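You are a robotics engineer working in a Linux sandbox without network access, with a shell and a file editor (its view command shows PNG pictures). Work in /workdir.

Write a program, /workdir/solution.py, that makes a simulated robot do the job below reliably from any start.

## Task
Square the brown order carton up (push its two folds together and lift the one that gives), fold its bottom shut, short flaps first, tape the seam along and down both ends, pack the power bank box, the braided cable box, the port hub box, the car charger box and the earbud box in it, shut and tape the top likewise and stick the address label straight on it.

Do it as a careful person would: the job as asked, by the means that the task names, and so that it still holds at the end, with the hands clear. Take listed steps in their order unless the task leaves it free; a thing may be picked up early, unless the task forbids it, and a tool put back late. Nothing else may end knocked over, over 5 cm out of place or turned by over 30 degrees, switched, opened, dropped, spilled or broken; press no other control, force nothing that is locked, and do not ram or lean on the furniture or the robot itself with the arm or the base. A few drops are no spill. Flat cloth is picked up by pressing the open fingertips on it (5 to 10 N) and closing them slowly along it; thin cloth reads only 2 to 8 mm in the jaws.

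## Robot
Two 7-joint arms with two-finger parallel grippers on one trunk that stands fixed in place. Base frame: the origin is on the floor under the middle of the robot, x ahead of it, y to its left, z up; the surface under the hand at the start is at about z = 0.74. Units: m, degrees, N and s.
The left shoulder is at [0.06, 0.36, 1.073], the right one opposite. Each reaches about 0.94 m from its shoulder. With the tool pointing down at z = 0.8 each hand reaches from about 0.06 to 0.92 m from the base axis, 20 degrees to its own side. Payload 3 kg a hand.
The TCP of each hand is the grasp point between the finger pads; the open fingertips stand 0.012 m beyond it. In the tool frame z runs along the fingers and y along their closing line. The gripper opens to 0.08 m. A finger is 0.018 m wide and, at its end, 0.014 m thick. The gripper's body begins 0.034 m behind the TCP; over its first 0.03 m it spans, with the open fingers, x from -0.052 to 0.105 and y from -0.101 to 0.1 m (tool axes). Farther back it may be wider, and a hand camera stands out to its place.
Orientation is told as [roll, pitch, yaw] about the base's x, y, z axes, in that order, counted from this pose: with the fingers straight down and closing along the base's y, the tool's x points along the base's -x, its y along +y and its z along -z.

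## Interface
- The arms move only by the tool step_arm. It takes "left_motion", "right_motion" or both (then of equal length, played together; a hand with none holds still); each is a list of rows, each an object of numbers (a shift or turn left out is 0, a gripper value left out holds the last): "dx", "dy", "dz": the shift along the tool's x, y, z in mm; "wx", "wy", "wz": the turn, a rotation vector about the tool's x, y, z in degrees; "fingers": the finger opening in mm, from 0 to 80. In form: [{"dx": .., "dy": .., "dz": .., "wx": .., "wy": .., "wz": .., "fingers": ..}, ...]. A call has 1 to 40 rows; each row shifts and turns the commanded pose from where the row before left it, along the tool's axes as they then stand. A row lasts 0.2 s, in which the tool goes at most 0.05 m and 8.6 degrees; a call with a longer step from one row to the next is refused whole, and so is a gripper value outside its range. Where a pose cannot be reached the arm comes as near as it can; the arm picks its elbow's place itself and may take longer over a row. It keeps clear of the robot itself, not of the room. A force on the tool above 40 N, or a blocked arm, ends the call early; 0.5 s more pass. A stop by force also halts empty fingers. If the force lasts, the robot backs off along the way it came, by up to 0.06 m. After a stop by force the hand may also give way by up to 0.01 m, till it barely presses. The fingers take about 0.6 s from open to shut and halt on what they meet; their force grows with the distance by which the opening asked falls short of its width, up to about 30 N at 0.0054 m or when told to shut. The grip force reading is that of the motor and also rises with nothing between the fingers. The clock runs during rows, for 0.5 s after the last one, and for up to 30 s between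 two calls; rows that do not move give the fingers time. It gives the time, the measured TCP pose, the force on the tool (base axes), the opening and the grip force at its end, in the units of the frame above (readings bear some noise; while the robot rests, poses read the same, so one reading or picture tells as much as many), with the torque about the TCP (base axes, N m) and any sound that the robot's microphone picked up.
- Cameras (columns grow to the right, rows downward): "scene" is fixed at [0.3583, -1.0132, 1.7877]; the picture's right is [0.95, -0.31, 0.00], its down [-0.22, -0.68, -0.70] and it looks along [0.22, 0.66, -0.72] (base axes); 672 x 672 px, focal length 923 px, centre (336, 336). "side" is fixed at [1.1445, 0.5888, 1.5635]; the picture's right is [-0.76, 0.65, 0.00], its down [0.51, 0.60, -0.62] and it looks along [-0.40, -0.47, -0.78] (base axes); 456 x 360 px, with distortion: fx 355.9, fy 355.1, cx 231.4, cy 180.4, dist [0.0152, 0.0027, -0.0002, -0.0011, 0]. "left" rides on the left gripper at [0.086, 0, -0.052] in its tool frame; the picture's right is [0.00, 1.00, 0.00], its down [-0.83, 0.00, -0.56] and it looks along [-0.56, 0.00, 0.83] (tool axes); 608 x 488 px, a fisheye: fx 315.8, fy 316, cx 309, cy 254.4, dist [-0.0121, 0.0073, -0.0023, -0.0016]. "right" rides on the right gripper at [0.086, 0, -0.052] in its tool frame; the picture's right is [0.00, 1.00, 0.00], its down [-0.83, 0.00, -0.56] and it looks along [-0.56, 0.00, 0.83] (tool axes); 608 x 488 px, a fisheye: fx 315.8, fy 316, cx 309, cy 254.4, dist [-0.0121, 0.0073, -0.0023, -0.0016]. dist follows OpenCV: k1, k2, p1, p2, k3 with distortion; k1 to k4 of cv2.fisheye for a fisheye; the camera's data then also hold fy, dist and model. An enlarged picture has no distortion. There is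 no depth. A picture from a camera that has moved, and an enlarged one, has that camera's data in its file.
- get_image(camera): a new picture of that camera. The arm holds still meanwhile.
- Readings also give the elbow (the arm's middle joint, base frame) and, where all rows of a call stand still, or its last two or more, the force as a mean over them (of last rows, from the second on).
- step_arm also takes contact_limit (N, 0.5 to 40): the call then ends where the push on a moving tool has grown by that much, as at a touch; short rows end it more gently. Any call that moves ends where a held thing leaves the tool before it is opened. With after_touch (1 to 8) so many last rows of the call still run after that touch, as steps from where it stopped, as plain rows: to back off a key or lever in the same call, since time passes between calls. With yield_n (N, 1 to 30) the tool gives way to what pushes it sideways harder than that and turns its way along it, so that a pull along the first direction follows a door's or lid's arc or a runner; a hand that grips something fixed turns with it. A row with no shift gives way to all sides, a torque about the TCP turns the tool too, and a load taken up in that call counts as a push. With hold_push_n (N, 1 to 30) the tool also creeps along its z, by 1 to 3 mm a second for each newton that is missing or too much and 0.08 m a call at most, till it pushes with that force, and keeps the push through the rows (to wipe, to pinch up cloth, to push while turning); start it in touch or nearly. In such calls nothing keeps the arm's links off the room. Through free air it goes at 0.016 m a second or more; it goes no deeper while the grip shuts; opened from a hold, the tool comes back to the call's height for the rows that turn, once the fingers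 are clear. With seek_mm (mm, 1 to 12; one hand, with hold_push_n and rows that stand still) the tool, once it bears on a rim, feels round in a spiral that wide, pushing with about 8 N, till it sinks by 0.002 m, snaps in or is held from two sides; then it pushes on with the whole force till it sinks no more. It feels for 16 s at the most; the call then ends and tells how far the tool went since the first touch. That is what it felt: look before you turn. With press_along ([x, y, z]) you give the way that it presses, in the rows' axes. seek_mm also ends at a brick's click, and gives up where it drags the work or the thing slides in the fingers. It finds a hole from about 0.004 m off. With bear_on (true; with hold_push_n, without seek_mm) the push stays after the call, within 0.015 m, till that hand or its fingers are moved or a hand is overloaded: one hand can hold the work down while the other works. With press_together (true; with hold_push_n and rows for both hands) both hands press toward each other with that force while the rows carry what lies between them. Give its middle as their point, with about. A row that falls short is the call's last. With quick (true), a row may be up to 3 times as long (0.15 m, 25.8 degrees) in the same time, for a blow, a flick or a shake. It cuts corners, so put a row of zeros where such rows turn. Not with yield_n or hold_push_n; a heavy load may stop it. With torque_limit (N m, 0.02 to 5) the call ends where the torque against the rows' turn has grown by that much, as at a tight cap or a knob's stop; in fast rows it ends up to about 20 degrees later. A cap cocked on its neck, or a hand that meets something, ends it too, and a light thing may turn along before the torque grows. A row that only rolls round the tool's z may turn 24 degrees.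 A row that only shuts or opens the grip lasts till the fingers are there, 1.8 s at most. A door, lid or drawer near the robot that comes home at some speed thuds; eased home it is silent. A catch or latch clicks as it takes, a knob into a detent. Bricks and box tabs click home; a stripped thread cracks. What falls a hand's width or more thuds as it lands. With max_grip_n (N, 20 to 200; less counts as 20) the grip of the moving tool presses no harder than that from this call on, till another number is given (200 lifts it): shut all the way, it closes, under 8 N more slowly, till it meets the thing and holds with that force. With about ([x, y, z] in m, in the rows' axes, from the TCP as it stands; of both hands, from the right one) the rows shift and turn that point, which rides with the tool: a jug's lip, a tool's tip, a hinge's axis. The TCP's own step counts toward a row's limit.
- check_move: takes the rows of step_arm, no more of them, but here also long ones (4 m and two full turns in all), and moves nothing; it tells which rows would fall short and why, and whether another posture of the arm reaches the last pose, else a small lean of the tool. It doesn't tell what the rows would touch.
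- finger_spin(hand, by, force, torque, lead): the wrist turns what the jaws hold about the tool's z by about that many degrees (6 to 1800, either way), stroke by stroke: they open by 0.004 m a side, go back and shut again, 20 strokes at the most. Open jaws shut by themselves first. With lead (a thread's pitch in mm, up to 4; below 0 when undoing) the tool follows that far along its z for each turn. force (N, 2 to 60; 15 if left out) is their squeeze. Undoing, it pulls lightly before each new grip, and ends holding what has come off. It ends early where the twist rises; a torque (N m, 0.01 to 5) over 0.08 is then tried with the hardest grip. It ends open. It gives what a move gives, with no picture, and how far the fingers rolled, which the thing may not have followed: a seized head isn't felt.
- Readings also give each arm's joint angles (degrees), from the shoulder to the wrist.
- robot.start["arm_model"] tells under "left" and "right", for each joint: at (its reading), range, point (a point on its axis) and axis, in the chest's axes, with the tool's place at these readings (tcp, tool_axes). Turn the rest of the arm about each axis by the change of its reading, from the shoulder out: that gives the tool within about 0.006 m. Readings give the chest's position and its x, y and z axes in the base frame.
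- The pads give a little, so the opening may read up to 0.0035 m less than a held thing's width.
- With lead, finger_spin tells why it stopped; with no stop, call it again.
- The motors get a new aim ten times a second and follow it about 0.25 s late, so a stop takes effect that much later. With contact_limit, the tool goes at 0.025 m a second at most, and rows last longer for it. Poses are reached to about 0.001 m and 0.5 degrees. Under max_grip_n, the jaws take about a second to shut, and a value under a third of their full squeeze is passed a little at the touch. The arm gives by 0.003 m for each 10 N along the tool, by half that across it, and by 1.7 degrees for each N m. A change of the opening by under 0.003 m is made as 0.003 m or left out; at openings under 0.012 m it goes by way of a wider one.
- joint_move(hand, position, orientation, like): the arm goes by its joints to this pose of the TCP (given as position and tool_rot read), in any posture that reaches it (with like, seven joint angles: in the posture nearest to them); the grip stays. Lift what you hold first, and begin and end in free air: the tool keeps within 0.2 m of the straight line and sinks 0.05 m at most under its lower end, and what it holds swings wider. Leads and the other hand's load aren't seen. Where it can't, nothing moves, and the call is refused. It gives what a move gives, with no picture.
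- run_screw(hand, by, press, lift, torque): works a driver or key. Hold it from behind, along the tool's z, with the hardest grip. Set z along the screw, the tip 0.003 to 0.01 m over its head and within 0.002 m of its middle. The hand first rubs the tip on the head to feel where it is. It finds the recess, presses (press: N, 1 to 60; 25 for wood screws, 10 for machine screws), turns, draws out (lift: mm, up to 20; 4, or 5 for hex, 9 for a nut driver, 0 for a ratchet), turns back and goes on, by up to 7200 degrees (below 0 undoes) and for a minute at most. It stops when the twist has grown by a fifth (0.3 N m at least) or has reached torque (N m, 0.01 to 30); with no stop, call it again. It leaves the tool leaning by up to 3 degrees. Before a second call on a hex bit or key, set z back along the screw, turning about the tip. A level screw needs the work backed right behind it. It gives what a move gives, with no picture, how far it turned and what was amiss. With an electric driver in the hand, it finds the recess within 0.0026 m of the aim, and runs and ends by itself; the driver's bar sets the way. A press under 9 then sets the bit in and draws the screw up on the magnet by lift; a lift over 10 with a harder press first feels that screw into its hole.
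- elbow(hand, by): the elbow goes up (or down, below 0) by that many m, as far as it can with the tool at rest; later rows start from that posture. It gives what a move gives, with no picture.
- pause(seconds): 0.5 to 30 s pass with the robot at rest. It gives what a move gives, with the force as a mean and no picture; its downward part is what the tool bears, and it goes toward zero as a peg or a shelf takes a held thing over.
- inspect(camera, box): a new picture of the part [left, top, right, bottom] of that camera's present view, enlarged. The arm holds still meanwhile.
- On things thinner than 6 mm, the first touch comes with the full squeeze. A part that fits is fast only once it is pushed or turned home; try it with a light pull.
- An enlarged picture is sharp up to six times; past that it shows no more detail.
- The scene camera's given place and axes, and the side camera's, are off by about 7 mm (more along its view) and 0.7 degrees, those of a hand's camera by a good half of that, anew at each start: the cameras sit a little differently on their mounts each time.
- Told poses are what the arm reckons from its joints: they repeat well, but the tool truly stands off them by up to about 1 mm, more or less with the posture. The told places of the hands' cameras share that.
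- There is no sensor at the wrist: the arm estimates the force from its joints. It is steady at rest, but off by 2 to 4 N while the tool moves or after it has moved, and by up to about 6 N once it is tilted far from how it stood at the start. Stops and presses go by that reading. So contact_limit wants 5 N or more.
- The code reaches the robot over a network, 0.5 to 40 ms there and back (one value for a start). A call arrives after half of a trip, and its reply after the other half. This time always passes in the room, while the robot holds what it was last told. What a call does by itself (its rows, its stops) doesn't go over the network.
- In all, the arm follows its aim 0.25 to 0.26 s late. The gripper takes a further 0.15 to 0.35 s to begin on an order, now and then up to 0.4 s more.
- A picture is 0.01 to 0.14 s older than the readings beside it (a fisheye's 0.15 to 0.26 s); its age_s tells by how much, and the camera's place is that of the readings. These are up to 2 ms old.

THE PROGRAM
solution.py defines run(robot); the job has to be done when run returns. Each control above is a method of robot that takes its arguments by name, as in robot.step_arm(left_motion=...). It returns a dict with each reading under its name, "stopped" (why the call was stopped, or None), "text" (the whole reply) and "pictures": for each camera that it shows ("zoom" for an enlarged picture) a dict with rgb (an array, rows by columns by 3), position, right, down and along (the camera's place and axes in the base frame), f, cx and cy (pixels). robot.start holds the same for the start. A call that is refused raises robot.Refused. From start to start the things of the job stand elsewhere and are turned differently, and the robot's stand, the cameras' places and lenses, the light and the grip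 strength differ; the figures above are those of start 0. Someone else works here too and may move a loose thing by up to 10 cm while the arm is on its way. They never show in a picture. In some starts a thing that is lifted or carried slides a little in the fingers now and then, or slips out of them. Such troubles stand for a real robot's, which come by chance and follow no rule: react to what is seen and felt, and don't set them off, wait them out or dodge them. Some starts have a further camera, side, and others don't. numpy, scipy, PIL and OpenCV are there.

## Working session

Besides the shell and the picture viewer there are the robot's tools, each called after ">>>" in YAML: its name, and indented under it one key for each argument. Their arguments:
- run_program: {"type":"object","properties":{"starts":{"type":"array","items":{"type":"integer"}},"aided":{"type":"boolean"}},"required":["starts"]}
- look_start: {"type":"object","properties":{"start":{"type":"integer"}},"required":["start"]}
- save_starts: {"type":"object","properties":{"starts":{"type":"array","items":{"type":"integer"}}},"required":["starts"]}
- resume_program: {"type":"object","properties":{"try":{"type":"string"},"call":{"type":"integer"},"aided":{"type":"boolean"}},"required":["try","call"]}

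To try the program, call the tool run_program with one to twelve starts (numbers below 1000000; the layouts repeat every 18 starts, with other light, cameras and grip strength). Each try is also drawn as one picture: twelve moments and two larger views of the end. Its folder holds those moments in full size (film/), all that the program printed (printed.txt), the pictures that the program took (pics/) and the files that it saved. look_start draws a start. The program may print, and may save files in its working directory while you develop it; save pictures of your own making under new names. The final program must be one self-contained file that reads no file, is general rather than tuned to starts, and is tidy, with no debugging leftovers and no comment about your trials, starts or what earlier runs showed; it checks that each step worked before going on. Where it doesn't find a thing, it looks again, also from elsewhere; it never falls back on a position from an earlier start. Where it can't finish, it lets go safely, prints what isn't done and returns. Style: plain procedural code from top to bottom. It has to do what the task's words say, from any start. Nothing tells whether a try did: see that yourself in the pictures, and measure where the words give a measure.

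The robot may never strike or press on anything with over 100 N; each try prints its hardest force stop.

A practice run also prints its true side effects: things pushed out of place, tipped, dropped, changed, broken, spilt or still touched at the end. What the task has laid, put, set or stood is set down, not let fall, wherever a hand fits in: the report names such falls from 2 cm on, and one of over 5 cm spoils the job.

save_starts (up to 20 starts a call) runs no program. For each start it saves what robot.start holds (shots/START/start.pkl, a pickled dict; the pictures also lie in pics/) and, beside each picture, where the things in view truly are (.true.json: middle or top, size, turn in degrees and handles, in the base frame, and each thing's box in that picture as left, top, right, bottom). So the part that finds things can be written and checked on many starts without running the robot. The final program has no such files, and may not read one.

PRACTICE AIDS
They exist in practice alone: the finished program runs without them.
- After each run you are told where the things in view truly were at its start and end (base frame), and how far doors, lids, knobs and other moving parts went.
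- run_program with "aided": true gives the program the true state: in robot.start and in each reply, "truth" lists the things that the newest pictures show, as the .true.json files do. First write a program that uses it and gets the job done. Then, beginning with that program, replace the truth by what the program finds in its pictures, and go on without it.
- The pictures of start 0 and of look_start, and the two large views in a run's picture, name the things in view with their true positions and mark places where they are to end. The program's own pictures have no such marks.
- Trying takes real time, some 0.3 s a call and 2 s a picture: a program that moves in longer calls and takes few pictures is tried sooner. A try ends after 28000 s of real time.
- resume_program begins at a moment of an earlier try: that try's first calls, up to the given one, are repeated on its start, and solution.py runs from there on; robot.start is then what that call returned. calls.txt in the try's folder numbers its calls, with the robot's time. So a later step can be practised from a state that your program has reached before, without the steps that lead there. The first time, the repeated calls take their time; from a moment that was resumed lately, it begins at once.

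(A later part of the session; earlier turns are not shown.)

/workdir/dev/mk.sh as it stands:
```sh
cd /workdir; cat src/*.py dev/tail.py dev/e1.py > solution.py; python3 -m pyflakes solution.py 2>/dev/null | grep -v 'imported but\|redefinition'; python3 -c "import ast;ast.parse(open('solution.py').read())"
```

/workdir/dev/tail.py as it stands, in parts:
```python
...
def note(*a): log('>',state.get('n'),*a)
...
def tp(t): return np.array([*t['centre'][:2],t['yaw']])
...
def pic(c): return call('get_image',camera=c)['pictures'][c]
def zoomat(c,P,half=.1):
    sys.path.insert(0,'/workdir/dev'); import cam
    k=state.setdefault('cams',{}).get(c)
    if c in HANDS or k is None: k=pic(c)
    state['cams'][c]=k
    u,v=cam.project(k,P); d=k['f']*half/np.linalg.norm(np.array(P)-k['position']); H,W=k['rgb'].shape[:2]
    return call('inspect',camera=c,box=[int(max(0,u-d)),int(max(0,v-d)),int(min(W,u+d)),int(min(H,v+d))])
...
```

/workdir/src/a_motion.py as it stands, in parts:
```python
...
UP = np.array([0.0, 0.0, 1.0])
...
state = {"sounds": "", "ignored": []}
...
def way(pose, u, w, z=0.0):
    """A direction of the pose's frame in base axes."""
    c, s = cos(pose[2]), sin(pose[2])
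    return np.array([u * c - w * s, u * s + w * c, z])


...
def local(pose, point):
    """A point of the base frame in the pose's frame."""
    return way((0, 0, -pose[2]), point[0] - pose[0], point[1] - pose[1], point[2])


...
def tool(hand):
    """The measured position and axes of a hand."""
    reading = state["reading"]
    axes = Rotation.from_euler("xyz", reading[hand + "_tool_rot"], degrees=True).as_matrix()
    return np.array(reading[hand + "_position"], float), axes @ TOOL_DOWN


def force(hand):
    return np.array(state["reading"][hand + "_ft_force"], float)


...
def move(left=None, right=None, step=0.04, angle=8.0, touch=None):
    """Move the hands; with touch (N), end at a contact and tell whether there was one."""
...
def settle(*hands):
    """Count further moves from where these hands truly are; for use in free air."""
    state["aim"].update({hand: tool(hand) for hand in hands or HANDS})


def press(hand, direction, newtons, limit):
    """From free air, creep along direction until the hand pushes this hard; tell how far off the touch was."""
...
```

View /workdir/v/a.png

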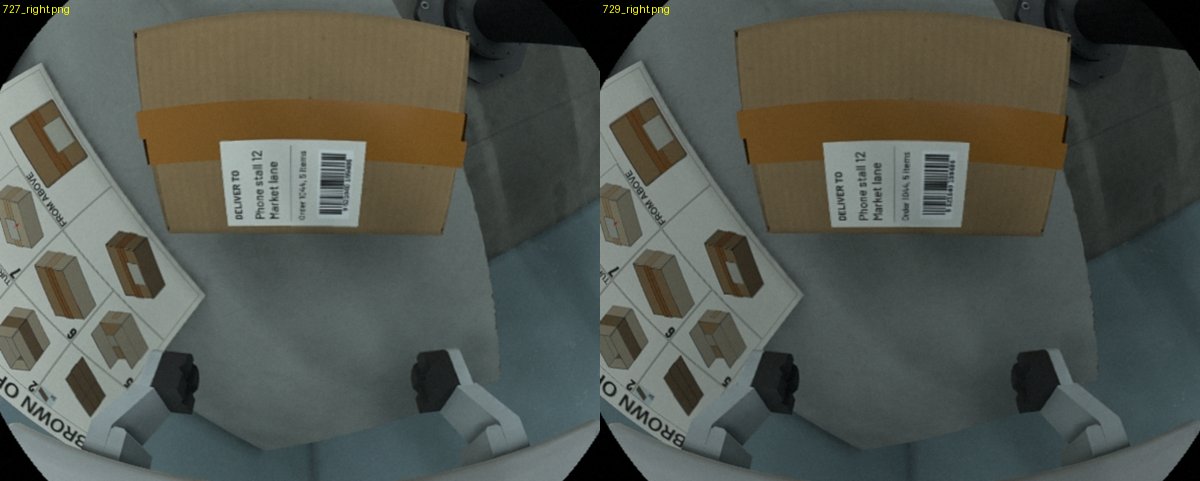

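```bash
cd /workdir && grep -n -m70 -E 'drag|press|lying|open_tube|FAILED|back_off|gun|hover' runs/104_start62/log.txt | cut -c1-230; echo; grep -n -m30 -E 'drag|press|lying|open_tube|FAILED|back_off|gun|hover' runs/104_start44/log.txt | cut -c1-230
```

```text
4:#6 find_lying:570 t6 L(-2,-2,1)w79.9 [0.62  0.281 1.16 ] q[-16, 0, 20, 106, 16, 73, -74] R(0,1,3)w79.9 [ 0.62  -0.279  1.16 ] q[8, 0, -5, 106, 15, 73, -74] 
6:> 9 lying [  0.671   0.082 -76.02 ] -0.0 err None [0.99, 0.99] 
20:> 30 gun [ 0.673 -0.442 96.948] err  [0.96, 0.51, 0.49, 0.68]
23:> 33 gun [ 0.674 -0.443 97.142] err  [1.0, 0.54, 0.48, 0.48]
26:#36 find_lying:570 t42 L(0,-1,0)w79.9 [0.62  0.28  1.161] q[-27, 0, 30, 106, 15, 73, -74] R(-1,-1,1)w79.9 [ 0.62  -0.279  1.16 ] q[-3, 0, 6, 106, 15, 73, -74] 
28:> 39 lying [  0.678   0.081 -76.33 ] 1.8 err None [0.96, 0.46, 0.96, 0.96] 
29:#40 drag:601 t47 R(-3,-0,1)w79.9 [ 0.726 -0.114  0.836] q[12, 45, 9, 87, -8, 47, -78] 
30:#41 drag:603 t51 R(-1,-1,2)w79.9 [ 0.725 -0.112  0.773] q[13, 52, 8, 84, -9, 43, -77] 
31:#42 press:190 t52 R(-2,1,2)w79.9 [ 0.725 -0.112  0.77 ] q[13, 52, 8, 84, -9, 43, -77] 
32:#43 press:190 t52 R(-1,1,2)w79.9 [ 0.725 -0.112  0.767] q[13, 53, 8, 84, -9, 43, -77] 
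33:#44 press:190 t53 R(-1,0,2)w79.9 [ 0.725 -0.112  0.764] q[13, 53, 8, 84, -9, 43, -77] 
34:#45 press:190 t54 R(-3,-0,7)w79.6 [ 0.726 -0.112  0.764] q[13, 53, 8, 84, -9, 43, -77] 
35:#46 press:190 t54 R(-5,-1,10)w79.9 [ 0.726 -0.112  0.764] q[13, 53, 8, 84, -9, 43, -77] 
36:#47 press:190 t55 R(-3,-1,11)w79.9 [ 0.726 -0.112  0.764] q[13, 53, 8, 84, -9, 43, -77] 
37:#48 drag:608 t56 R(0,2,3)w79.9 [ 0.726 -0.106  0.764] q[14, 53, 8, 83, -9, 43, -77]  !['row 4 (right hand): changed by as much as was asked']
38:#49 drag:609 t58 R(1,1,1)w79.9 [ 0.726 -0.106  0.834] q[13, 46, 9, 86, -9, 48, -77] 
41:#52 find_lying:570 t62 L(-2,0,0)w79.9 [0.62  0.28  1.159] q[-27, 0, 30, 106, 15, 73, -74] R(-1,-1,2)w79.9 [ 0.62 -0.28  1.16] q[-5, 0, 8, 106, 15, 73, -74] 
43:> 55 lying [  0.678   0.089 -76.441] 1.8 err None [0.96, 0.96] 
44:#56 open_tube:643 t67 L(1,-2,-0)w60.1 [0.654 0.187 0.892] q[-8, 27, 26, 111, -17, 44, -49] R(-1,1,2)w60.1 [ 0.744 -0.183  0.893] q[6, 39, 10, 88, -8, 53, -84] 
46:> 59 hover 0.7468 [ 0.001 -0.001 -0.023]
47:#60 open_tube:649 t70 L(-1,-3,-2)w60.1 [0.651 0.204 0.803] q[-6, 36, 21, 112, -22, 34, -47] R(-2,1,1)w60.1 [ 0.749 -0.201  0.802] q[5, 48, 9, 87, -9, 45, -85] 
48:#61 open_tube:651 t73 L(-0,-2,0)w60.1 [0.643 0.235 0.771] q[-8, 38, 19, 114, -24, 30, -48] R(-0,1,2)w60.1 [ 0.756 -0.234  0.772] q[2, 51, 8, 85, -10, 43, -87] 
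49:#62 open_tube:652 t74 L(-0,-2,1)w60.1 [0.645 0.228 0.755] q[-7, 41, 19, 112, -25, 29, -46] R(-1,0,9)w60.1 [ 0.755 -0.226  0.761] q[3, 53, 8, 84, -10, 43, -87] 
50:#63 open_tube:654 t75 L(0,-3,1)w60.1 [0.645 0.227 0.753] q[-7, 41, 18, 112, -25, 29, -46] R(-2,-1,15)w60.1 [ 0.755 -0.225  0.76 ] q[4, 54, 8, 83, -10, 44, -86] 
51:#64 open_tube:657 t83 L(-1,-1,-2)w59.8 [0.658 0.174 0.752] q[-1, 45, 18, 106, -25, 33, -42] R(-0,-2,1)w60.1 [ 0.757 -0.234  0.869] q[1, 41, 10, 87, -9, 50, -88]  !['row 40 (left hand): passed its limit at 40 N ']
52:> 64 FAILED a move fell short (stopped in row 40 (left hand): the force on the tool passed its limit at 40 N (the readings are from after the 
53:#65 back_off:241 t84 L(-1,0,-2)w73.8 [0.659 0.175 0.752] q[-1, 45, 18, 106, -25, 33, -42] R(0,-3,1)w74.2 [ 0.757 -0.234  0.869] q[1, 41, 10, 88, -9, 50, -87] 
54:#66 back_off:247 t85 R(-0,1,2)w74.2 [ 0.757 -0.233  0.909] q[1, 38, 11, 87, -8, 54, -88] 
55:#67 back_off:247 t87 R(-1,0,2)w74.2 [ 0.72  -0.233  1.059] q[0, 22, 13, 89, -5, 67, -89] 
56:#68 back_off:247 t88 L(0,-1,-2)w73.8 [0.658 0.174 0.792] q[-3, 40, 20, 107, -23, 36, -44] 
57:#69 back_off:247 t92 L(0,-1,-2)w73.8 [0.659 0.175 1.059] q[-8, 16, 29, 101, -9, 65, -53] 
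60:#72 find_lying:570 t94 L(1,-3,1)w79.9 [0.621 0.28  1.159] q[-21, 0, 24, 106, 15, 73, -74] R(-1,0,3)w79.9 [ 0.619 -0.28   1.159] q[-7, 0, 10, 106, 15, 73, -74] 
62:> 75 lying [  0.69    0.038 -76.298] 17.9 err None [0.87, 0.88, 0.88, 0.86] 
63:#76 drag:601 t99 R(-2,2,2)w79.9 [ 0.736 -0.155  0.835] q[7, 45, 11, 87, -10, 48, -81] 
64:#77 drag:603 t101 R(-0,2,5)w79.9 [ 0.738 -0.155  0.807] q[7, 48, 10, 86, -10, 46, -80]  !['row 8 (right hand): changed by as much as was asked']
65:#78 drag:606 t102 R(-1,3,3)w79.9 [ 0.738 -0.155  0.811] q[8, 47, 10, 86, -11, 46, -80] 
66:#79 press:190 t103 R(-0,2,5)w79.9 [ 0.738 -0.156  0.808] q[8, 48, 10, 86, -11, 46, -80] 
67:#80 press:190 t103 R(0,2,6)w79.9 [ 0.738 -0.156  0.806] q[8, 48, 10, 86, -11, 46, -80] 
68:#81 press:190 t104 R(0,1,8)w79.9 [ 0.738 -0.155  0.806] q[8, 48, 10, 86, -11, 46, -80] 
69:#82 press:190 t105 R(-0,2,11)w79.9 [ 0.738 -0.155  0.806] q[8, 48, 10, 86, -11, 46, -80] 
70:#83 press:190 t106 R(-0,2,11)w79.9 [ 0.738 -0.155  0.806] q[8, 48, 10, 86, -11, 46, -80] 
71:#84 press:190 t106 R(1,2,12)w79.9 [ 0.738 -0.155  0.805] q[8, 48, 10, 86, -11, 46, -80] 
72:#85 drag:608 t110 R(-1,0,1)w79.9 [ 0.718 -0.076  0.8  ] q[14, 50, 11, 83, -11, 46, -74] 
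73:#86 drag:609 t111 R(-2,0,0)w79.9 [ 0.718 -0.076  0.87 ] q[13, 43, 12, 85, -10, 52, -74] 
75:#88 find_lying:570 t115 L(0,-2,0)w79.9 [0.621 0.28  1.159] q[-21, 0, 24, 106, 15, 73, -74] R(-0,1,0)w79.9 [ 0.62  -0.282  1.158] q[-7, 0, 10, 106, 15, 73, -74] 
77:> 91 lying [  0.686   0.069 -77.897] 2.1 err None [0.96, 0.96] 
78:#92 open_tube:643 t118 L(-1,-1,-1)w59.8 [0.666 0.166 0.892] q[-2, 29, 21, 107, -14, 45, -50] R(0,-0,1)w60.1 [ 0.745 -0.205  0.891] q[3, 38, 11, 89, -8, 52, -84] 
80:> 95 hover 0.7312 [ 0.001 -0.001 -0.107]
81:#96 open_tube:649 t121 L(1,-2,0)w59.8 [0.662 0.182 0.801] q[-1, 38, 18, 108, -18, 36, -49] R(-2,1,1)w60.1 [ 0.75  -0.223  0.8  ] q[2, 47, 9, 88, -10, 44, -85] 
82:#97 open_tube:651 t123 L(0,-3,0)w59.8 [0.655 0.216 0.772] q[-3, 40, 16, 110, -20, 32, -51] R(-1,1,3)w60.1 [ 0.756 -0.254  0.773] q[0, 51, 9, 87, -10, 42, -87] 
83:#98 open_tube:652 t124 L(-1,-0,1)w59.8 [0.657 0.21  0.757] q[-2, 42, 16, 109, -20, 31, -50] R(-1,-1,7)w60.1 [ 0.754 -0.248  0.761] q[1, 52, 9, 86, -10, 42, -86] 
84:#99 open_tube:654 t125 L(-1,-0,0)w59.8 [0.657 0.208 0.753] q[-2, 42, 15, 109, -21, 30, -50] R(-2,-1,13)w60.1 [ 0.755 -0.246  0.761] q[1, 53, 9, 85, -10, 43, -86] 
85:#100 open_tube:657 t134 L(-3,10,-2)w60.1 [0.671 0.146 0.754] q[3, 46, 16, 101, -20, 35, -45] R(1,-8,8)w60.1 [ 0.758 -0.262  0.87 ] q[0, 41, 9, 89, -7, 50, -89] 
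86:#101 open_tube:657 t135 L(-3,10,-2)w60.1 [0.674 0.13  0.754] q[5, 47, 16, 98, -20, 36, -44] R(1,-8,7)w60.1 [ 0.761 -0.28   0.87 ] q[0, 41, 9, 88, -7, 50, -90] 
87:#102 open_tube:662 t143 L(-1,1,1)w59.8 [0.677 0.113 0.756] q[-7, 50, 28, 104, -13, 22, -56] R(-1,-3,3)w60.1 [ 0.76  -0.275  0.894] q[-1, 39, 10, 88, -7, 52, -90] 
88:#103 open_tube:662 t144 L(-2,-1,3)w59.8 [0.677 0.115 0.754] q[-5, 50, 25, 103, -14, 23, -54] R(-1,0,1)w60.1 [ 0.763 -0.291  0.882] q[-2, 40, 9, 88, -7, 51, -91] 
89:#104 open_tube:664 t146 L(-1,-1,0)w59.8 [0.67  0.147 1.001] q[-6, 23, 29, 101, -12, 59, -50] R(-1,0,1)w60.1 [ 0.762 -0.283  1.051] q[-2, 30, 11, 79, -6, 70, -92] 
92:#107 find_lying:570 t150 L(1,-1,1)w79.9 [0.62 0.28 1.16] q[-23, 0, 26, 106, 15, 73, -74] R(-1,-0,0)w79.9 [ 0.62  -0.28   1.161] q[-8, 0, 11, 106, 15, 73, -74] 
94:> 110 lying [  0.707  -0.025 -77.968] 46.4 err None [0.89, 0.87, 0.88, 0.88] 
145:#165 press:190 t319 L(-0,-2,9)w79.2 [0.593 0.008 0.958] q[3, 18, 29, 121, -22, 23, 17] 
146:#166 press:190 t320 L(-1,-1,10)w79.2 [0.593 0.008 0.955] q[3, 19, 29, 121, -22, 23, 18] 
147:#167 press:190 t321 L(-0,-2,11)w78.8 [0.593 0.008 0.954] q[3, 19, 29, 121, -23, 22, 18] 
148:#168 press:190 t322 L(-1,-2,11)w78.8 [0.593 0.008 0.951] q[3, 19, 29, 121, -23, 22, 18] 
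149:#169 press:190 t322 L(-0,-2,12)w78.5 [0.593 0.008 0.948] q[4, 19, 28, 121, -23, 22, 19] 
150:#170 press:190 t323 L(-1,-1,14)w78.5 [0.593 0.008 0.948] q[4, 19, 28, 121, -24, 22, 19] 
151:#171 press:190 t324 L(-2,-1,18)w78.5 [0.593 0.008 0.948] q[4, 20, 28, 121, -24, 21, 19] 
157:> 177 gun [ 0.673 -0.443 96.398] err  [0.95, 0.42, 0.67, 0.48]
160:> 180 gun [ 0.673 -0.445 96.568] err  [1.0, 0.54, 0.56, 0.49]
163:> 183 gun [ 0.673 -0.445 96.431] err  [0.91, 0.53, 0.5, 0.48]
164:#184 take_gun:962 t335 L(-1,-2,18)w78.8 R(-0,2,3)w42.1 [ 0.671 -0.438  0.817] q[7, 33, -13, 113, -13, 31, -87] 

4:#6 find_lying:570 t5 L(-0,1,0)w80.0 [0.619 0.28  1.16 ] q[6, 0, -2, 106, 15, 73, -74] R(-1,1,-1)w80.0 [ 0.62 -0.28  1.16] q[3, 0, 0, 106, 15, 73, -74] 
6:> 9 lying [  0.674   0.079 -76.139] 3.1 err None [1.0, 1.0] 
19:> 29 gun [ 0.671 -0.442 96.555] err  [0.95, 0.52, 0.49, 0.43]
22:> 32 gun [ 0.672 -0.442 96.721] err  [0.99, 0.47, 0.56, 0.55]
24:#34 find_lying:570 t35 L(-1,-0,0)w80.0 [0.619 0.28  1.16 ] q[-5, 0, 8, 106, 15, 73, -74] R(0,0,1)w80.0 [ 0.62 -0.28  1.16] q[-6, 0, 10, 106, 15, 73, -74] 
26:> 37 lying [  0.679   0.081 -76.859] 1.9 err None [0.95, 0.45, 0.95, 0.95] 
27:#38 drag:601 t40 R(-2,2,-0)w80.0 [ 0.725 -0.115  0.835] q[10, 45, 11, 87, -10, 48, -76] 
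28:#39 drag:603 t44 R(1,-0,-0)w80.0 [ 0.724 -0.112  0.772] q[11, 52, 10, 85, -12, 43, -76] 
29:#40 press:190 t44 R(1,-1,1)w80.0 [ 0.725 -0.112  0.77 ] q[11, 52, 10, 85, -12, 43, -76] 
30:#41 press:190 t45 R(0,-1,1)w80.0 [ 0.724 -0.112  0.767] q[11, 53, 10, 84, -12, 43, -76] 
31:#42 press:190 t46 R(0,-2,2)w80.0 [ 0.725 -0.112  0.764] q[11, 53, 10, 84, -12, 43, -76] 
32:#43 press:190 t46 R(-2,-3,6)w80.0 [ 0.724 -0.112  0.763] q[11, 53, 10, 84, -12, 43, -76] 
33:#44 press:190 t47 R(-2,-3,7)w80.0 [ 0.724 -0.112  0.763] q[11, 53, 10, 84, -12, 43, -76] 
34:#45 press:190 t48 R(-3,-4,9)w80.0 [ 0.724 -0.112  0.763] q[11, 53, 10, 84, -12, 43, -76] 
35:#46 drag:608 t50 R(0,-0,2)w80.0 [ 0.721 -0.1    0.763] q[12, 53, 10, 84, -12, 43, -75]  !['row 5 (right hand): changed by as much as was asked']
36:#47 drag:609 t51 R(-1,0,0)w80.0 [ 0.722 -0.1    0.832] q[11, 46, 11, 86, -11, 48, -75] 
38:#49 find_lying:570 t54 L(0,-0,0)w80.0 [0.619 0.28  1.16 ] q[-5, 0, 8, 106, 15, 73, -74] R(-2,2,-1)w80.0 [ 0.621 -0.28   1.16 ] q[-8, 0, 11, 106, 15, 73, -74] 
40:> 52 lying [  0.68    0.094 -77.966] 1.9 err None [0.93, 0.93] 
41:#53 open_tube:643 t58 L(-1,0,1)w60.1 [0.659 0.191 0.892] q[6, 25, 9, 111, -6, 43, -58] R(-0,1,2)w60.1 [ 0.74  -0.179  0.892] q[4, 39, 12, 89, -10, 52, -81] 
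43:> 56 hover 0.7439 [ 0.001 -0.    -0.056]
44:#57 open_tube:649 t60 L(0,1,1)w60.1 [0.656 0.208 0.802] q[6, 35, 8, 112, -8, 33, -58] R(-2,-0,2)w60.1 [ 0.743 -0.197  0.803] q[4, 47, 11, 88, -11, 44, -82] 
45:#58 open_tube:651 t63 L(1,0,-0)w60.1 [0.649 0.243 0.772] q[3, 37, 7, 114, -9, 29, -60] R(-2,1,-0)w60.1 [ 0.749 -0.23   0.771] q[1, 51, 10, 87, -12, 42, -84] 
46:#59 open_tube:652 t64 L(-0,1,1)w60.1 [0.65  0.236 0.757] q[4, 39, 7, 112, -9, 28, -59] R(-2,1,5)w60.1 [ 0.748 -0.222  0.758] q[2, 53, 10, 86, -12, 42, -83] 
47:#60 open_tube:654 t65 L(1,0,2)w60.1 [0.651 0.234 0.754] q[4, 40, 7, 112, -9, 28, -59] R(-0,0,2)w60.1 [ 0.748 -0.222  0.752] q[2, 53, 10, 86, -12, 41, -83] 
48:#61 open_tube:657 t73 L(-2,8,-2)w60.1 [0.664 0.171 0.754] q[10, 43, 7, 105, -10, 32, -53] R(-0,-6,4)w60.1 [ 0.751 -0.236  0.866] q[0, 41, 12, 89, -10, 50, -86] 
49:#62 open_tube:657 t74 L(-1,9,-1)w60.1 [0.668 0.154 0.754] q[11, 44, 7, 102, -10, 33, -52] R(1,-8,4)w60.1 [ 0.754 -0.253  0.866] q[-1, 41, 12, 89, -10, 50, -87] 
50:#63 open_tube:662 t83 L(-1,-0,-1)w60.1 [0.671 0.139 0.756] q[-3, 46, 22, 107, 1, 20, -68] R(0,0,2)w60.1 [ 0.754 -0.25   0.89 ] q[0, 39, 11, 89, -9, 52, -87] 
51:#64 open_tube:662 t84 L(-2,-2,4)w60.1 [0.67  0.14  0.754] q[0, 46, 19, 107, 0, 22, -65] R(0,-1,2)w60.1 [ 0.758 -0.265  0.881] q[-1, 40, 11, 88, -9, 51, -89] 
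52:#65 open_tube:664 t86 L(-0,-0,-0)w60.1 [0.664 0.173 0.999] q[1, 19, 17, 104, -6, 57, -56] R(-0,1,-0)w60.1 [ 0.756 -0.258  1.049] q[-1, 29, 13, 80, -7, 70, -89] 
54:#67 find_lying:570 t88 L(0,0,2)w80.0 [0.621 0.28  1.16 ] q[-10, 0, 14, 106, 15, 73, -74] R(-1,0,1)w80.0 [ 0.62 -0.28  1.16] q[-9, 0, 12, 106, 15, 73, -74] 
```

```bash
cd /workdir && cat src/e_pack.py
```

```text
# ---------------------------------------------------------------- turning the carton over

def clamp_targets(carton, z, over, lean, squeeze):
    """Both hands' targets on the long walls of the carton, turned over by this angle between them."""
    pair = []
    for side in (1, -1):
        out = way(carton, 0, side)
        axes = turn(way(carton, 0, 1), over) @ down(carton, (0, side), (0, side * lean))
        clear = WIDTH / 2 + BOARD - squeeze + 0.009 * abs(out @ axes[:, 0])
        pair.append((at(carton, 0, 0, z) + clear * out - TIP * axes[:, 2], axes, 80))
    return pair


def turn_over(carton):
    """Take the carton between both hands, turn it over and set it down on its taped bottom."""
    low, squeeze = RIM_ON_FLAPS - DEPTH + 0.022, 0.006
    start = clamp_targets(carton, low, 0, 45, -0.02)
    move(above(start[0], 0.16), above(start[1], 0.16))
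    move(*start, step=0.03)
    settle()
    move(*clamp_targets(carton, low, 0, 45, squeeze), step=0.005)
    near = np.array([0.62, 0.0, -15.0])
    path = [(carton, low + 0.03, 0, 45), (near, 0.96, 0, 60), (near, 0.96, 0, 75)]
    path += [(near, 0.96, over, 90) for over in range(0, 181, 20)]
    path += [(near, 0.96, 180, 105), (PACK, 0.86, 180, 114)]
    move_both([clamp_targets(*point, squeeze) for point in path], step=0.015, angle=6)
    move(*clamp_targets(PACK, RIM_ON_BOTTOM - 0.023, 180, 114, squeeze), step=0.005)
    move(*clamp_targets(PACK, RIM_ON_BOTTOM - 0.023, 180, 114, -0.03), step=0.01)
    move([raised("left", 0.12), (at(PACK, 0, 0.22, 1.02), down(PACK, (-1, 0)))],
         [raised("right", 0.12), (at(PACK, 0, -0.22, 1.02), down(PACK, (-1, 0)))])
    state["carton"] = PACK


def stand_open():
    """Stand the carton on its bottom and bend its top flaps out of the hands' way."""
    turn_over(state["carton"])
    see_carton(RIM_ON_BOTTOM, UPRIGHT)
    bend_flaps(splay_long_flaps, RIM_ON_BOTTOM, UPRIGHT, SPLAYED)
    bend_flaps(splay_near_flap, RIM_ON_BOTTOM, SPLAYED, OPEN)


# ---------------------------------------------------------------- packing

FLOOR = TABLE + 0.007  # the inside of the bottom
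ROOM = 0.02  # inside the carton the hand can go this far from the middle toward an end
CARRY = 0.97
# Each box's name, colour and size, the hand on its side, its place along the carton, the level that it is
# laid on, and how far from the middle it is then pushed. The first three lie side by side across the bottom.
BOXES = [("power bank box", "yellow", (0.135, 0.058, 0.036), "left", -ROOM, 0, -0.071),
         ("braided cable box", "green", (0.14, 0.05, 0.026), "left", ROOM, 0, 0.078),
         ("port hub box", "white", (0.1, 0.052, 0.028), "right", ROOM, 0, 0.027),
         ("car charger box", "red", (0.088, 0.045, 0.036), "left", -0.018, -0.002, 0),
         ("earbud box", "blue", (0.075, 0.056, 0.038), "left", -0.013, 0.034, 0)]


def least_lean(hand, position, pose, camera, leans):
    """The first of these leans, against the pose's heading, with which the hand gets to a position and just above."""
    for lean in leans:
        if all(in_reach(hand, position + z * UP, down(pose, camera, (-lean, 0))) for z in (0, 0.07)):
            break
    return lean


def box_faces(colour, size, level=TABLE):
    """The model of a box that lies at this level. Of the white one only the top stands out."""
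    top = level + size[2]
    return lambda box: prism(box, oblong(*size[:2]), level if colour in HUES else top, top)


def grip_pose(hand, box):
    """The box's flat pose with the one of its two headings that suits the hand."""
    return np.array([box[0], box[1], wrap(box[2] - 30 * side_of(hand), 180) + 30 * side_of(hand)])


def hemmed_in(box, size, others, spare):
    """Tell whether a box, or a finger beside it, comes this near to any of the other boxes."""
    rims = outline(prism(box, oblong(*size[:2]), 0, 0) + prism(box, oblong(0.03, size[1] + 0.064), 0, 0), 9)
    return any(np.all(np.abs(local(other, point)[:2]) < np.divide(extent[:2], 2) + spare)
               for other, extent in others for point in np.concatenate(rims).reshape(-1, 3))


def roomy_spot(hand, box, size, colour, *shunned):
    """The nearest flat pose of a box at which the hand clears the carton and all that lies about."""
    across = np.clip(abs(wrap(box[2], 180)) / 35 - 1, 0, 1)  # such a box is gripped without a lean toward the robot
    far, beside = 0.895 - 0.08 * across, state["carton"][1] + side_of(hand) * 0.045 * across
    if hand == "right":
        goal = np.clip(grip_pose(hand, box), [far - 0.045, -0.3, -180], [far, beside - 0.24, 180])
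        while crowded(goal, -0.06, 0.02) or hemmed_in(goal, size, [(state["label"], LABEL_SIZE)], 0.015):
            goal[1] += 0.004
        return goal
    others = [(locate(state["views"], hue, box_faces(hue, extent)), extent)
              for _, hue, extent, side, *_ in BOXES if side == hand and hue != colour]
    others = [(other, extent) for other, extent in others if other is not None] + list(shunned)
    shifts = np.mgrid[-0.14:0.145:0.01, -0.14:0.145:0.01, 0:1].reshape(3, -1).T
    goals = np.clip(box + shifts, [0.6, beside + 0.265, -180], [far, 0.55, 180])
    goals = sorted(goals, key=lambda goal: np.linalg.norm(goal - box))
    if np.linalg.norm(goals[0] - box) < 0.011 and not hemmed_in(box, size, others, 0):
        return box
    return next((goal for goal in goals if not hemmed_in(goal, size, others, 0.011)), goals[0])


def on_top(hand, position):
    """The target that puts the shut fingertips on a point, with the wrist leaning away from the carton's flaps."""
    side = side_of(hand)
    lean = least_lean(hand, position + [0.02, 0, 0.014], BASE, (0, side), range(0, 31, 5))
    away = np.clip(75 - 300 * side * (position[1] - state["carton"][1]), 0, 38)
    axes = down(BASE, (0, side), (-lean, side * away))
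    lowest = [0.014 * min(lean / 10, 1), 0, 0.002 + np.abs(axes[2, :2]) @ [0.009, 0.014]]
    return position - TIP * axes[:, 2] + lowest, axes, 0


def drag_box(hand, box, size, goal):
    """Slide a box along the table under the shut fingertips, coming to it from outside the carton's flaps."""
    carton, side, along = state["carton"], side_of(hand), way(box, 1, 0)
    if np.all(np.abs(local(carton, box)[:2]) < [LENGTH / 2 + 0.02, WIDTH / 2 + 0.02]):
        raise Failed("the carton is in the hand's way")
    nearer = -along * along[0] * np.clip(box[0] - 0.88, 0, 0.3 * size[0])
    touch, goal = [on_top(hand, at(pose, 0, 0, TABLE + size[2]) + nearer) for pose in (box, goal)]
    outside = carton[1] + side * max(side * (box[1] - carton[1]), 0.24)
    move_one(hand, (np.array([min(box[0], 0.76), outside, CARRY]), *touch[1:]))
    drag(hand, touch, goal, 6)
    see_carton(RIM_ON_BOTTOM, OPEN)


def free_box(hand, colour, size):
    """Drag a box that could not be gripped off whatever it leans on."""
    move_one(hand, outlook(hand, *OUTLOOKS[0]))
    boxes = spot(look(hand), colour, box_faces(colour, size), range(-90, 90, 6))
    for box in [box for box in boxes if box[0] < 0.94][:1]:
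        drag_box(hand, box, size, roomy_spot(hand, box, size, colour, (box, size)))


def find_box(hand, name, colour, size):
    """The flat pose of a box and its size as it lies, for after a fall it may lie on its side."""
    stances = size, (size[0], size[2], size[1])
    try:
        box = search(hand, name, colour, box_faces(colour, stances[0]))
    except Failed:
        box = search(hand, name, colour, box_faces(colour, stances[1]))
    fits = [fit_thing(state["views"], colour, box_faces(colour, stance), box, count=8, reaches=(14, 8, 5, 3))
            for stance in stances]
    on_side = int(fits[1][1] > fits[0][1] + 0.08)
    return fits[on_side][0], stances[on_side]


def box_grip(hand, box, size):
    """The target for a grip across a box's width, and the lean of the wrist in it."""
    position = at(box, 0, 0, TABLE + max(0.018, size[2] - 0.011))
    lean = least_lean(hand, position, grip_pose(hand, box), (1, 0), range(15, 41, 5))
    return (position, down(grip_pose(hand, box), (1, 0), (-lean, 0))), lean


def take_box(hand, name, colour, full_size):
    """Find a box, grip it and lift it; tell the lean of the wrist and the height of the grip."""
    def hover(pose):
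        position, axes = box_grip(hand, pose, size)[0]
        return position + way(grip_pose(hand, pose), -0.01, 0, 0.115), axes, 80

    box, size = find_box(hand, name, colour, full_size)
    for _ in range(3):
        goal = roomy_spot(hand, box, size, colour)
        if np.linalg.norm((goal - box)[:2]) < 0.011:
            break
        drag_box(hand, box, size, goal)
        box, size = find_box(hand, name, colour, full_size)
    box = close_in(hand, box, hover, name, colour, box_faces(colour, size))
    target, lean = box_grip(hand, box, size)
    move_one(hand, above(target, 0.05, size[1] * 1000 + 18))
    settle(hand)
    if move_one(hand, target, step=0.005, touch=8):
        raise Failed("the fingers landed on something")
    grip(hand, size[1], "the " + name)
    clear = np.array([min(box[0], 0.78), box[1] + side_of(hand) * 0.05, 0.92])
    move_one(hand, [raised(hand, 0.06), (clear, None), beside_carton(hand, lean)], step=0.025, angle=5)
    return lean, target[0][2] - TABLE


def inside(hand, u, z, lean, tip=0.0):
    """The target inside the carton for a hand that closes along its length, tipped by tip toward the far end."""
    carton, side = state["carton"], side_of(hand)
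    w = side * (0.063 * sin(lean) - 0.0265 * cos(lean))
    return at(carton, u, w, z), turn(way(carton, 0, 1), tip) @ down(carton, (0, side), (0, -side * lean))


def beside_carton(hand, lean):
    """The target from which a box, turned as it is to lie, goes straight in over the flap."""
    return at(state["carton"], 0.04, 0.28 * side_of(hand), CARRY), inside(hand, 0, CARRY, lean)[1]


def lay_box(hand, u, z, lean):
    """Lower the held box until it rests, with the hand at about this height, and let go."""
    for tries_left in (2, 1, 0):
        see_carton(RIM_ON_BOTTOM, OPEN, hands=[other for other in HANDS if other != hand])
        move_one(hand, [inside(hand, u, CARRY, lean), inside(hand, u, CARRY - 0.02, lean)], step=0.025)
        settle(hand)
        for target, step in ((inside(hand, u, z + 0.01, lean), 0.005), (inside(hand, u, z - 0.008, lean), 0.002)):
            if move_one(hand, target, step=step, touch=8):
                break
        state["dev"]("gap", tool(hand)[0][2] - z)
        if tool(hand)[0][2] < z + 0.02 or not tries_left:
            break
        move_one(hand, [raised(hand, CARRY - tool(hand)[0][2]), beside_carton(hand, lean)], step=0.02)
    move_one(hand, (None, None, opening(hand) * 1000 + 13))
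    call("pause", seconds=0.5)
    move_one(hand, [raised(hand, 0.035), inside(hand, 0, CARRY, lean)], step=0.025)


def push_box(start, face, top):
    """Get behind a box and push it with the back of a finger until its side has gone from start to face."""
    end, lean, z = np.sign(face), 20, top + 0.001
    behind, jaws = end * np.clip(end * start - 0.022, -0.034, ROOM), np.clip(end * face - ROOM - 0.014, 0, 0.04)
    tip = 14 * end if behind * end < 0 else 0
    move(left=[(*inside("left", behind, height, lean, tip), 0) for height in (CARRY, z + 0.06)])
    move(left=inside("left", behind, z, lean, tip), step=0.008)
    move(left=inside("left", face - end * (jaws + 0.014), z, lean), step=0.008, angle=3)
    move(left=[(None, None, mm) for mm in np.linspace(0, jaws * 2000, 6)])
    call("pause", seconds=0.5)
    move(left=[inside("left", 0, z + 0.02, lean), inside("left", 0, CARRY, lean)], step=0.025)


def push_box_near(start, face, top):
    """Push a box toward the near end, while a finger of the right hand keeps the carton from sliding along."""
    carton = state["carton"]
    axes = down(carton, (0, -1), (0, -60))
    stop = at(carton, -LENGTH / 2 - 0.06, -WIDTH / 2 + 0.008, TABLE + 0.05) - TIP * axes[:, 2]
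    aside = stop + way(carton, -0.02, -0.08, 0.04), axes, 80
    move(right=[above(aside, 0.08), aside])
    move(right=(stop, axes), step=0.02)
    try:
        push_box(start, face, top)
    finally:
        move(right=[aside, above(aside, 0.08)])


def see_packed(colour, size, level):
    """Look into the carton; tell how far along it the box lies, or None if it is not there."""
    see_carton(RIM_ON_BOTTOM, OPEN)
    carton, colour = state["carton"], colour if colour in HUES else "pale"
    move(left=(at(carton, 0, -0.02, 1.03), down(carton, (0, 1)), 80))
    view, = look("left")
    grid = np.array([[at(carton, u, w, level + size[2]) for u in np.arange(-0.128, 0.13, 0.004)]
                     for w in np.arange(-0.084, 0.085, 0.004)])
    seen = grid[sample(likeness(view, colour), project(view, grid)) > 0.55]
    if len(seen) * 0.004 ** 2 < 0.3 * size[0] * size[1]:
        return None
    box, _ = fit_thing([view], colour, box_faces(colour, size, level), [*np.median(seen, 0)[:2], carton[2] + 90],
                       count=8, reaches=(8, 5, 3))
    return local(carton, at(box, 0, 0, 0))[0]


def pack_box(name, colour, size, hand, u, level, face):
    """Put a box into the carton, and push it out of the next one's way."""
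    level, end = FLOOR + level, np.sign(face)
    for tries in range(6):
        try:
            if tries > 1:
                free_box(hand, colour, size)
            lean, height = take_box(hand, name, colour, size)
            lay_box(hand, u, level + height, lean)
        except Failed:
            back_off()
        found = see_packed(colour, size, level)
        if found is not None:
            break
    else:
        raise Failed("the %s is not in the carton" % name)
    for _ in range(3):
        if found is None or not face or end * found - size[1] / 2 > end * face - 0.008:
            break
        try:
            (push_box if face > 0 else push_box_near)(found - end * size[1] / 2, face, level + size[2])
        except Failed:
            back_off()
        found = see_packed(colour, size, level)
    go_home("left")


def pack_boxes():
    # The label on its feeder looks much like the white box.
    state["ignored"] = prism(state["label"], oblong(0.12, 0.1), FEEDER_TOP, FEEDER_TOP)
    for box in BOXES:
        pack_box(*box)
    state["ignored"] = []


def slide_carton(carton):
    """Take the carton by its two short flaps and slide it to the place of work."""
    def targets(pose, z, out):
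        return ((at(pose, -LENGTH / 2 - 0.002 - out, 0.02, z), down(pose, (0, 1))),
                (at(pose, LENGTH / 2 - 0.012 + out, -0.04, z), down(pose, (0, -1), (-12, -22))))

    z = RIM_ON_BOTTOM + 0.066
    start = targets(carton, z, 0.027)
    move(above(start[0], 0.07, 80), above(start[1], 0.07, 80))
    move(above(start[0], -0.015), start[1], step=0.02)
    move(*targets(carton, z, 0), step=0.01)
    fingers(left=0, right=0)
    move_both([targets(carton + (WORK - carton) * part, z + 0.002, 0) for part in (0.25, 0.5, 0.75, 1)], step=0.01)
    fingers(left=60, right=30)
    move(raised("left", 0.07), raised("right", 0.07))
    state["carton"] = WORK


def shut_top():
    slide_carton(state["carton"])
    loose = (-8, -38, -13, -30)
    see_carton(RIM_ON_BOTTOM, loose)
    shut_and_tape(RIM_ON_BOTTOM, loose)
```

```bash
cd /workdir && sed -n '38,52p' runs/104_start62/calls.txt | cut -c1-200; cat > dev/e1.py <<'E'
def main(robot):
    state.update(robot=robot,reading=robot.start,n=41,aim={}); settle()
    flat=np.array([0.678,0.081,-76.33])
    press('right',-UP,9,.025)
    for i in range(10):
        move(right=(state['aim']['right'][0]+way(flat,-.003,0),None)); pic('scene')
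        t=state['Tn'].get('brown order carton'); note(force('right'),t and (t['centre'],t['yaw']))
    move(right=(state['aim']['right'][0]+way(flat,-.02,0),None),step=.005,touch=18); pic('scene')
    t=state['Tn'].get('brown order carton'); note(force('right'),t and (t['centre'],t['yaw']))
E
sh dev/mk.sh
```

```text
38 42.9 s get_image
39 42.9 s get_image
40 47.0 s step_arm
41 50.9 s step_arm
42 51.6 s step_arm
43 52.3 s step_arm
44 53.0 s step_arm
45 53.7 s step_arm
46 54.4 s step_arm
47 55.1 s step_arm
48 56.4 s step_arm
49 57.6 s step_arm
50 60.2 s step_arm
51 61.7 s joint_move
52 62.4 s step_arm
```

>>> resume_program:
  try: "104_start62"
  call: 41
  aided: true

```text
start 62: the program ran to its end; ended at 63 s after 28 calls; force stops 0; side effects: order carton back is still touched; order carton back bottom is still touched; order carton back top is still touched; picture: runs/108_start62/film.png
truly, at the start (base frame, m): brown order carton middle [0.679, 0.08, 0.742], turned -76.0 degrees; power bank box middle [0.834, 0.283, 0.758], turned 12.0 degrees; brown order carton inside top [0.636, 0.07, 0.833], turned -76.0 degrees; braided cable box middle [0.854, 0.412, 0.753], turned -3.0 degrees; port hub box middle [0.806, -0.29, 0.754], turned -18.0 degrees; car charger box middle [0.673, 0.396, 0.758], turned 6.0 degrees; earbud box middle [0.65, 0.287, 0.759], turned -28.0 degrees; address label middle [0.929, -0.37, 0.815], turned -106.0 degrees; brown order carton back bottom flap middle [0.628, -0.117, 0.752], turned to 0.0 degrees (shut 90.0, open 0.0); red tape gun middle [0.652, -0.403, 0.769], turned 97.0 degrees; brown order carton back wall middle [0.722, -0.094, 0.752], turned to 178.0 degrees (shut 90.0, open 0.0); brown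 order carton front bottom flap middle [0.586, 0.058, 0.742], turned to 0.0 degrees (shut 90.0, open 0.0); brown order carton back top flap middle [0.815, -0.072, 0.752], turned to 0.0 degrees (shut 90.0, open 0.0); brown order carton left bottom flap middle [0.58, 0.098, 0.749], turned to 0.0 degrees (shut 90.0, open 0.0)
truly, at the end (base frame, m): brown order carton middle [0.676, 0.111, 0.746], turned -77.0 degrees; power bank box middle [0.834, 0.297, 0.758], turned 2.0 degrees; brown order carton inside top [0.633, 0.098, 0.838], turned -77.0 degrees; braided cable box middle [0.854, 0.412, 0.753], turned -3.0 degrees; port hub box middle [0.806, -0.29, 0.754], turned -18.0 degrees; car charger box middle [0.673, 0.396, 0.758], turned 6.0 degrees; earbud box middle [0.65, 0.287, 0.759], turned -28.0 degrees; address label middle [0.929, -0.37, 0.815], turned -106.0 degrees; brown order carton back wall middle [0.716, -0.064, 0.75], turned to 178.0 degrees (shut 90.0, open 0.0); brown order carton back bottom flap middle [0.622, -0.086, 0.75], turned to 0.0 degrees (shut 90.0, open 0.0); brown order carton back top flap middle [0.81, -0.043, 0.75], turned to 0.0 degrees (shut 90.0, open 0.0); brown order carton front bottom flap middle [0.582, 0.09, 0.746], turned to -0.0 degrees (shut 90.0, open 0.0); brown order carton front top flap middle [0.77, 0.133, 0.746], turned to 0.2 degrees (shut 90.0, open 0.0); brown order carton left wall middle [0.667, 0.15, 0.755], turned to 2.0 degrees (shut 90.0, open 0.0); brown order carton left bottom flap middle [0.577, 0.13, 0.755], turned to 0.0 degrees (shut 90.0, open 0.0); brown order carton left top flap middle [0.757, 0.171, 0.755], turned to 0.0 degrees (shut 90.0, open 0.0)
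truly, parts that move: brown order carton back bottom flap turns from 90 (shut) to 0 (open) degrees: 0 at the start, 0 to 0 on the way, 0 at the end; brown order carton back wall turns from 90 (shut) to 0 (open) degrees: 178 at the start, 178 to 178 on the way, 178 at the end; brown order carton front bottom flap turns from 90 (shut) to 0 (open) degrees: 0 at the start, 0 to 0 on the way, -0 at the end; brown order carton back top flap turns from 90 (shut) to 0 (open) degrees: 0 at the start, 0 to 0 on the way, 0 at the end; brown order carton left bottom flap turns from 90 (shut) to 0 (open) degrees: 0 at the start, 0 to 0 on the way, 0 at the end; brown order carton left wall turns from 90 (shut) to 0 (open) degrees: 2 at the start, 2 to 2 on the way, 2 at the end; brown order carton left top flap turns from 90 (shut) to 0 (open) degrees: 0 at the start, 0 to 0 on the way, 0 at the end; brown order carton front top flap turns from 90 (shut) to 0 (open) degrees: 0 at the start, 0 to 0.2 on the way, 0.2 at the end
```

```bash
cd /workdir && cut -c1-200 runs/108_start62/log.txt; grep -n "get_image" -c runs/108_start62/calls.txt; ls runs/108_start62/pics | head -3
```

```text
#42 press:190 t52 R(-2,1,2)w79.9 [ 0.725 -0.112  0.77 ] q[13, 52, 8, 84, -9, 43, -77] lW=2
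#43 press:190 t52 R(-1,1,2)w79.9 [ 0.725 -0.112  0.767] q[13, 53, 8, 84, -9, 43, -77] lW=2
#44 press:190 t53 R(-1,0,2)w79.9 [ 0.725 -0.112  0.764] q[13, 53, 8, 84, -9, 43, -77] lW=2
#45 press:190 t54 R(-3,-0,7)w79.6 [ 0.726 -0.112  0.764] q[13, 53, 8, 84, -9, 43, -77] lW=2
#46 press:190 t54 R(-5,-1,10)w79.9 [ 0.726 -0.112  0.764] q[13, 53, 8, 84, -9, 43, -77] lW=2
#47 press:190 t55 R(-3,-1,11)w79.9 [ 0.726 -0.112  0.764] q[13, 53, 8, 84, -9, 43, -77] lW=2
#48 main:1679 t56 R(-2,-4,12)w79.9 [ 0.726 -0.11   0.764] q[13, 53, 8, 83, -9, 43, -77] lW=2
> 49 [-1.6 -3.5 11.6] ([0.679, 0.081, 0.746], -76.0)
#50 main:1679 t56 R(-1,-4,14)w79.9 [ 0.727 -0.108  0.764] q[14, 53, 8, 83, -10, 43, -77] lW=2
> 51 [-1.4 -4.4 13.5] ([0.68, 0.084, 0.746], -76.0)
#52 main:1679 t57 R(-1,-5,12)w79.9 [ 0.725 -0.105  0.764] q[14, 53, 8, 83, -10, 43, -77] lW=2
> 53 [-1.2 -4.9 12.3] ([0.679, 0.087, 0.746], -76.0)
#54 main:1679 t58 R(-1,-4,14)w79.9 [ 0.725 -0.102  0.764] q[14, 53, 8, 83, -10, 43, -76] lW=2
> 55 [-0.9 -4.5 13.5] ([0.679, 0.089, 0.746], -76.0)
#56 main:1679 t59 R(1,-5,13)w79.9 [ 0.724 -0.099  0.764] q[14, 53, 8, 83, -10, 43, -76] lW=2
> 57 [ 0.7 -4.9 12.7] ([0.679, 0.092, 0.746], -76.0)
#58 main:1679 t59 R(-0,-6,14)w79.9 [ 0.723 -0.096  0.764] q[14, 53, 8, 83, -10, 43, -76] lW=2
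> 59 [-0.5 -5.5 13.6] ([0.678, 0.094, 0.746], -77.0)
#60 main:1679 t60 R(2,-6,12)w79.9 [ 0.723 -0.093  0.764] q[15, 54, 8, 83, -10, 43, -76] lW=2
> 61 [ 1.7 -5.7 12.4] ([0.678, 0.097, 0.746], -77.0)
#62 main:1679 t61 R(0,-6,12)w79.9 [ 0.722 -0.091  0.764] q[15, 54, 8, 82, -10, 43, -75] lW=2
> 63 [ 0.4 -5.9 11.5] ([0.678, 0.099, 0.746], -77.0)
#64 main:1679 t62 R(-1,-5,12)w79.9 [ 0.721 -0.087  0.764] q[15, 54, 8, 82, -10, 43, -75] lW=2
> 65 [-1.4 -5.2 12.5] ([0.677, 0.102, 0.746], -77.0)
#66 main:1679 t62 R(0,-6,12)w79.9 [ 0.72  -0.085  0.764] q[15, 54, 8, 82, -10, 43, -75] lW=2
> 67 [ 0.4 -6.2 11.6] ([0.677, 0.104, 0.746], -77.0)
#68 main:1681 t64 R(-1,2,3)w79.9 [ 0.718 -0.077  0.764] q[16, 54, 8, 82, -10, 44, -74] lW=2 !['row 3 (right hand): changed by as much as was asked']
> 69 [-0.6  1.6  3.2] ([0.676, 0.111, 0.746], -77.0)
27
059_scene.json
059_scene.png
061_scene.json
```

```bash
cd /workdir && cat > dev/e1.py <<'E'
def main(robot):
    state.update(robot=robot,reading=robot.start,n=63,aim={}); settle()
    pic('scene'); T=state['Tn']
    for k in ('brown order carton','brown order carton back wall','red tape gun'): note(k,T.get(k))
    c=tp(T['brown order carton']); note(local(c,tool('right')[0]),local(c,tool('left')[0]))
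    zoomat('scene',tool('right')[0],.09); zoomat('right',tool('right')[0],.07)
    if 'side' in robot.start['pictures']: zoomat('side',tool('right')[0],.09)
E
sh dev/mk.sh
```

```text
(no output)
```

>>> resume_program:
  try: "104_start62"
  call: 63
  aided: true

```text
start 62: the program ran to its end; ended at 75 s after 5 calls; force stops 0; side effects: order gun is still touched; picture: runs/109_start62/film.png
truly, at the start (base frame, m): brown order carton middle [0.679, 0.08, 0.742], turned -76.0 degrees; power bank box middle [0.834, 0.283, 0.758], turned 12.0 degrees; brown order carton inside top [0.636, 0.07, 0.833], turned -76.0 degrees; braided cable box middle [0.854, 0.412, 0.753], turned -3.0 degrees; port hub box middle [0.806, -0.29, 0.754], turned -18.0 degrees; car charger box middle [0.673, 0.396, 0.758], turned 6.0 degrees; earbud box middle [0.65, 0.287, 0.759], turned -28.0 degrees; address label middle [0.929, -0.37, 0.815], turned -106.0 degrees; brown order carton back bottom flap middle [0.628, -0.117, 0.752], turned to 0.0 degrees (shut 90.0, open 0.0); red tape gun middle [0.652, -0.403, 0.769], turned 97.0 degrees; brown order carton back wall middle [0.722, -0.094, 0.752], turned to 178.0 degrees (shut 90.0, open 0.0); brown order carton front bottom flap middle [0.586, 0.058, 0.742], turned to 0.0 degrees (shut 90.0, open 0.0); brown order carton back top flap middle [0.815, -0.072, 0.752], turned to 0.0 degrees (shut 90.0, open 0.0); brown order carton left bottom flap middle [0.58, 0.098, 0.749], turned to 0.0 degrees (shut 90.0, open 0.0)
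truly, at the end (base frame, m): brown order carton middle [0.679, 0.088, 0.742], turned -76.0 degrees; power bank box middle [0.834, 0.284, 0.758], turned 11.0 degrees; brown order carton inside top [0.636, 0.078, 0.833], turned -76.0 degrees; braided cable box middle [0.854, 0.412, 0.753], turned -3.0 degrees; port hub box middle [0.806, -0.29, 0.754], turned -18.0 degrees; car charger box middle [0.673, 0.396, 0.758], turned 6.0 degrees; earbud box middle [0.649, 0.289, 0.759], turned -28.0 degrees; address label middle [0.929, -0.37, 0.815], turned -106.0 degrees; brown order carton right wall middle [0.731, -0.126, 0.745], turned to 2.0 degrees (shut 90.0, open 0.0); brown order carton left wall middle [0.67, 0.127, 0.749], turned to 2.0 degrees (shut 90.0, open 0.0); brown order carton right top flap middle [0.821, -0.104, 0.745], turned to 0.0 degrees (shut 90.0, open 0.0); brown order carton left top flap middle [0.759, 0.149, 0.749], turned to 0.0 degrees (shut 90.0, open 0.0); brown order carton right bottom flap middle [0.641, -0.147, 0.745], turned to 0.0 degrees (shut 90.0, open 0.0); brown order carton left bottom flap middle [0.58, 0.105, 0.749], turned to 0.0 degrees (shut 90.0, open 0.0); brown order carton back wall middle [0.721, -0.087, 0.752], turned to 178.0 degrees (shut 90.0, open 0.0); brown order carton back top flap middle [0.815, -0.064, 0.752], turned to 0.0 degrees (shut 90.0, open 0.0)
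truly, parts that move: brown order carton back bottom flap turns from 90 (shut) to 0 (open) degrees: 0 at the start, 0 to 0 on the way, 0 at the end; brown order carton back wall turns from 90 (shut) to 0 (open) degrees: 178 at the start, 178 to 178 on the way, 178 at the end; brown order carton front bottom flap turns from 90 (shut) to 0 (open) degrees: 0 at the start, 0 to 0 on the way, -0 at the end; brown order carton back top flap turns from 90 (shut) to 0 (open) degrees: 0 at the start, 0 to 0 on the way, 0 at the end; brown order carton left bottom flap turns from 90 (shut) to 0 (open) degrees: 0 at the start, 0 to 0 on the way, 0 at the end; brown order carton front top flap turns from 90 (shut) to 0 (open) degrees: 0 at the start, 0 to 0.1 on the way, 0.1 at the end; brown order carton left wall turns from 90 (shut) to 0 (open) degrees: 2 at the start, 2 to 2 on the way, 2 at the end; brown order carton left top flap turns from 90 (shut) to 0 (open) degrees: 0 at the start, 0 to 0 on the way, 0 at the end
```

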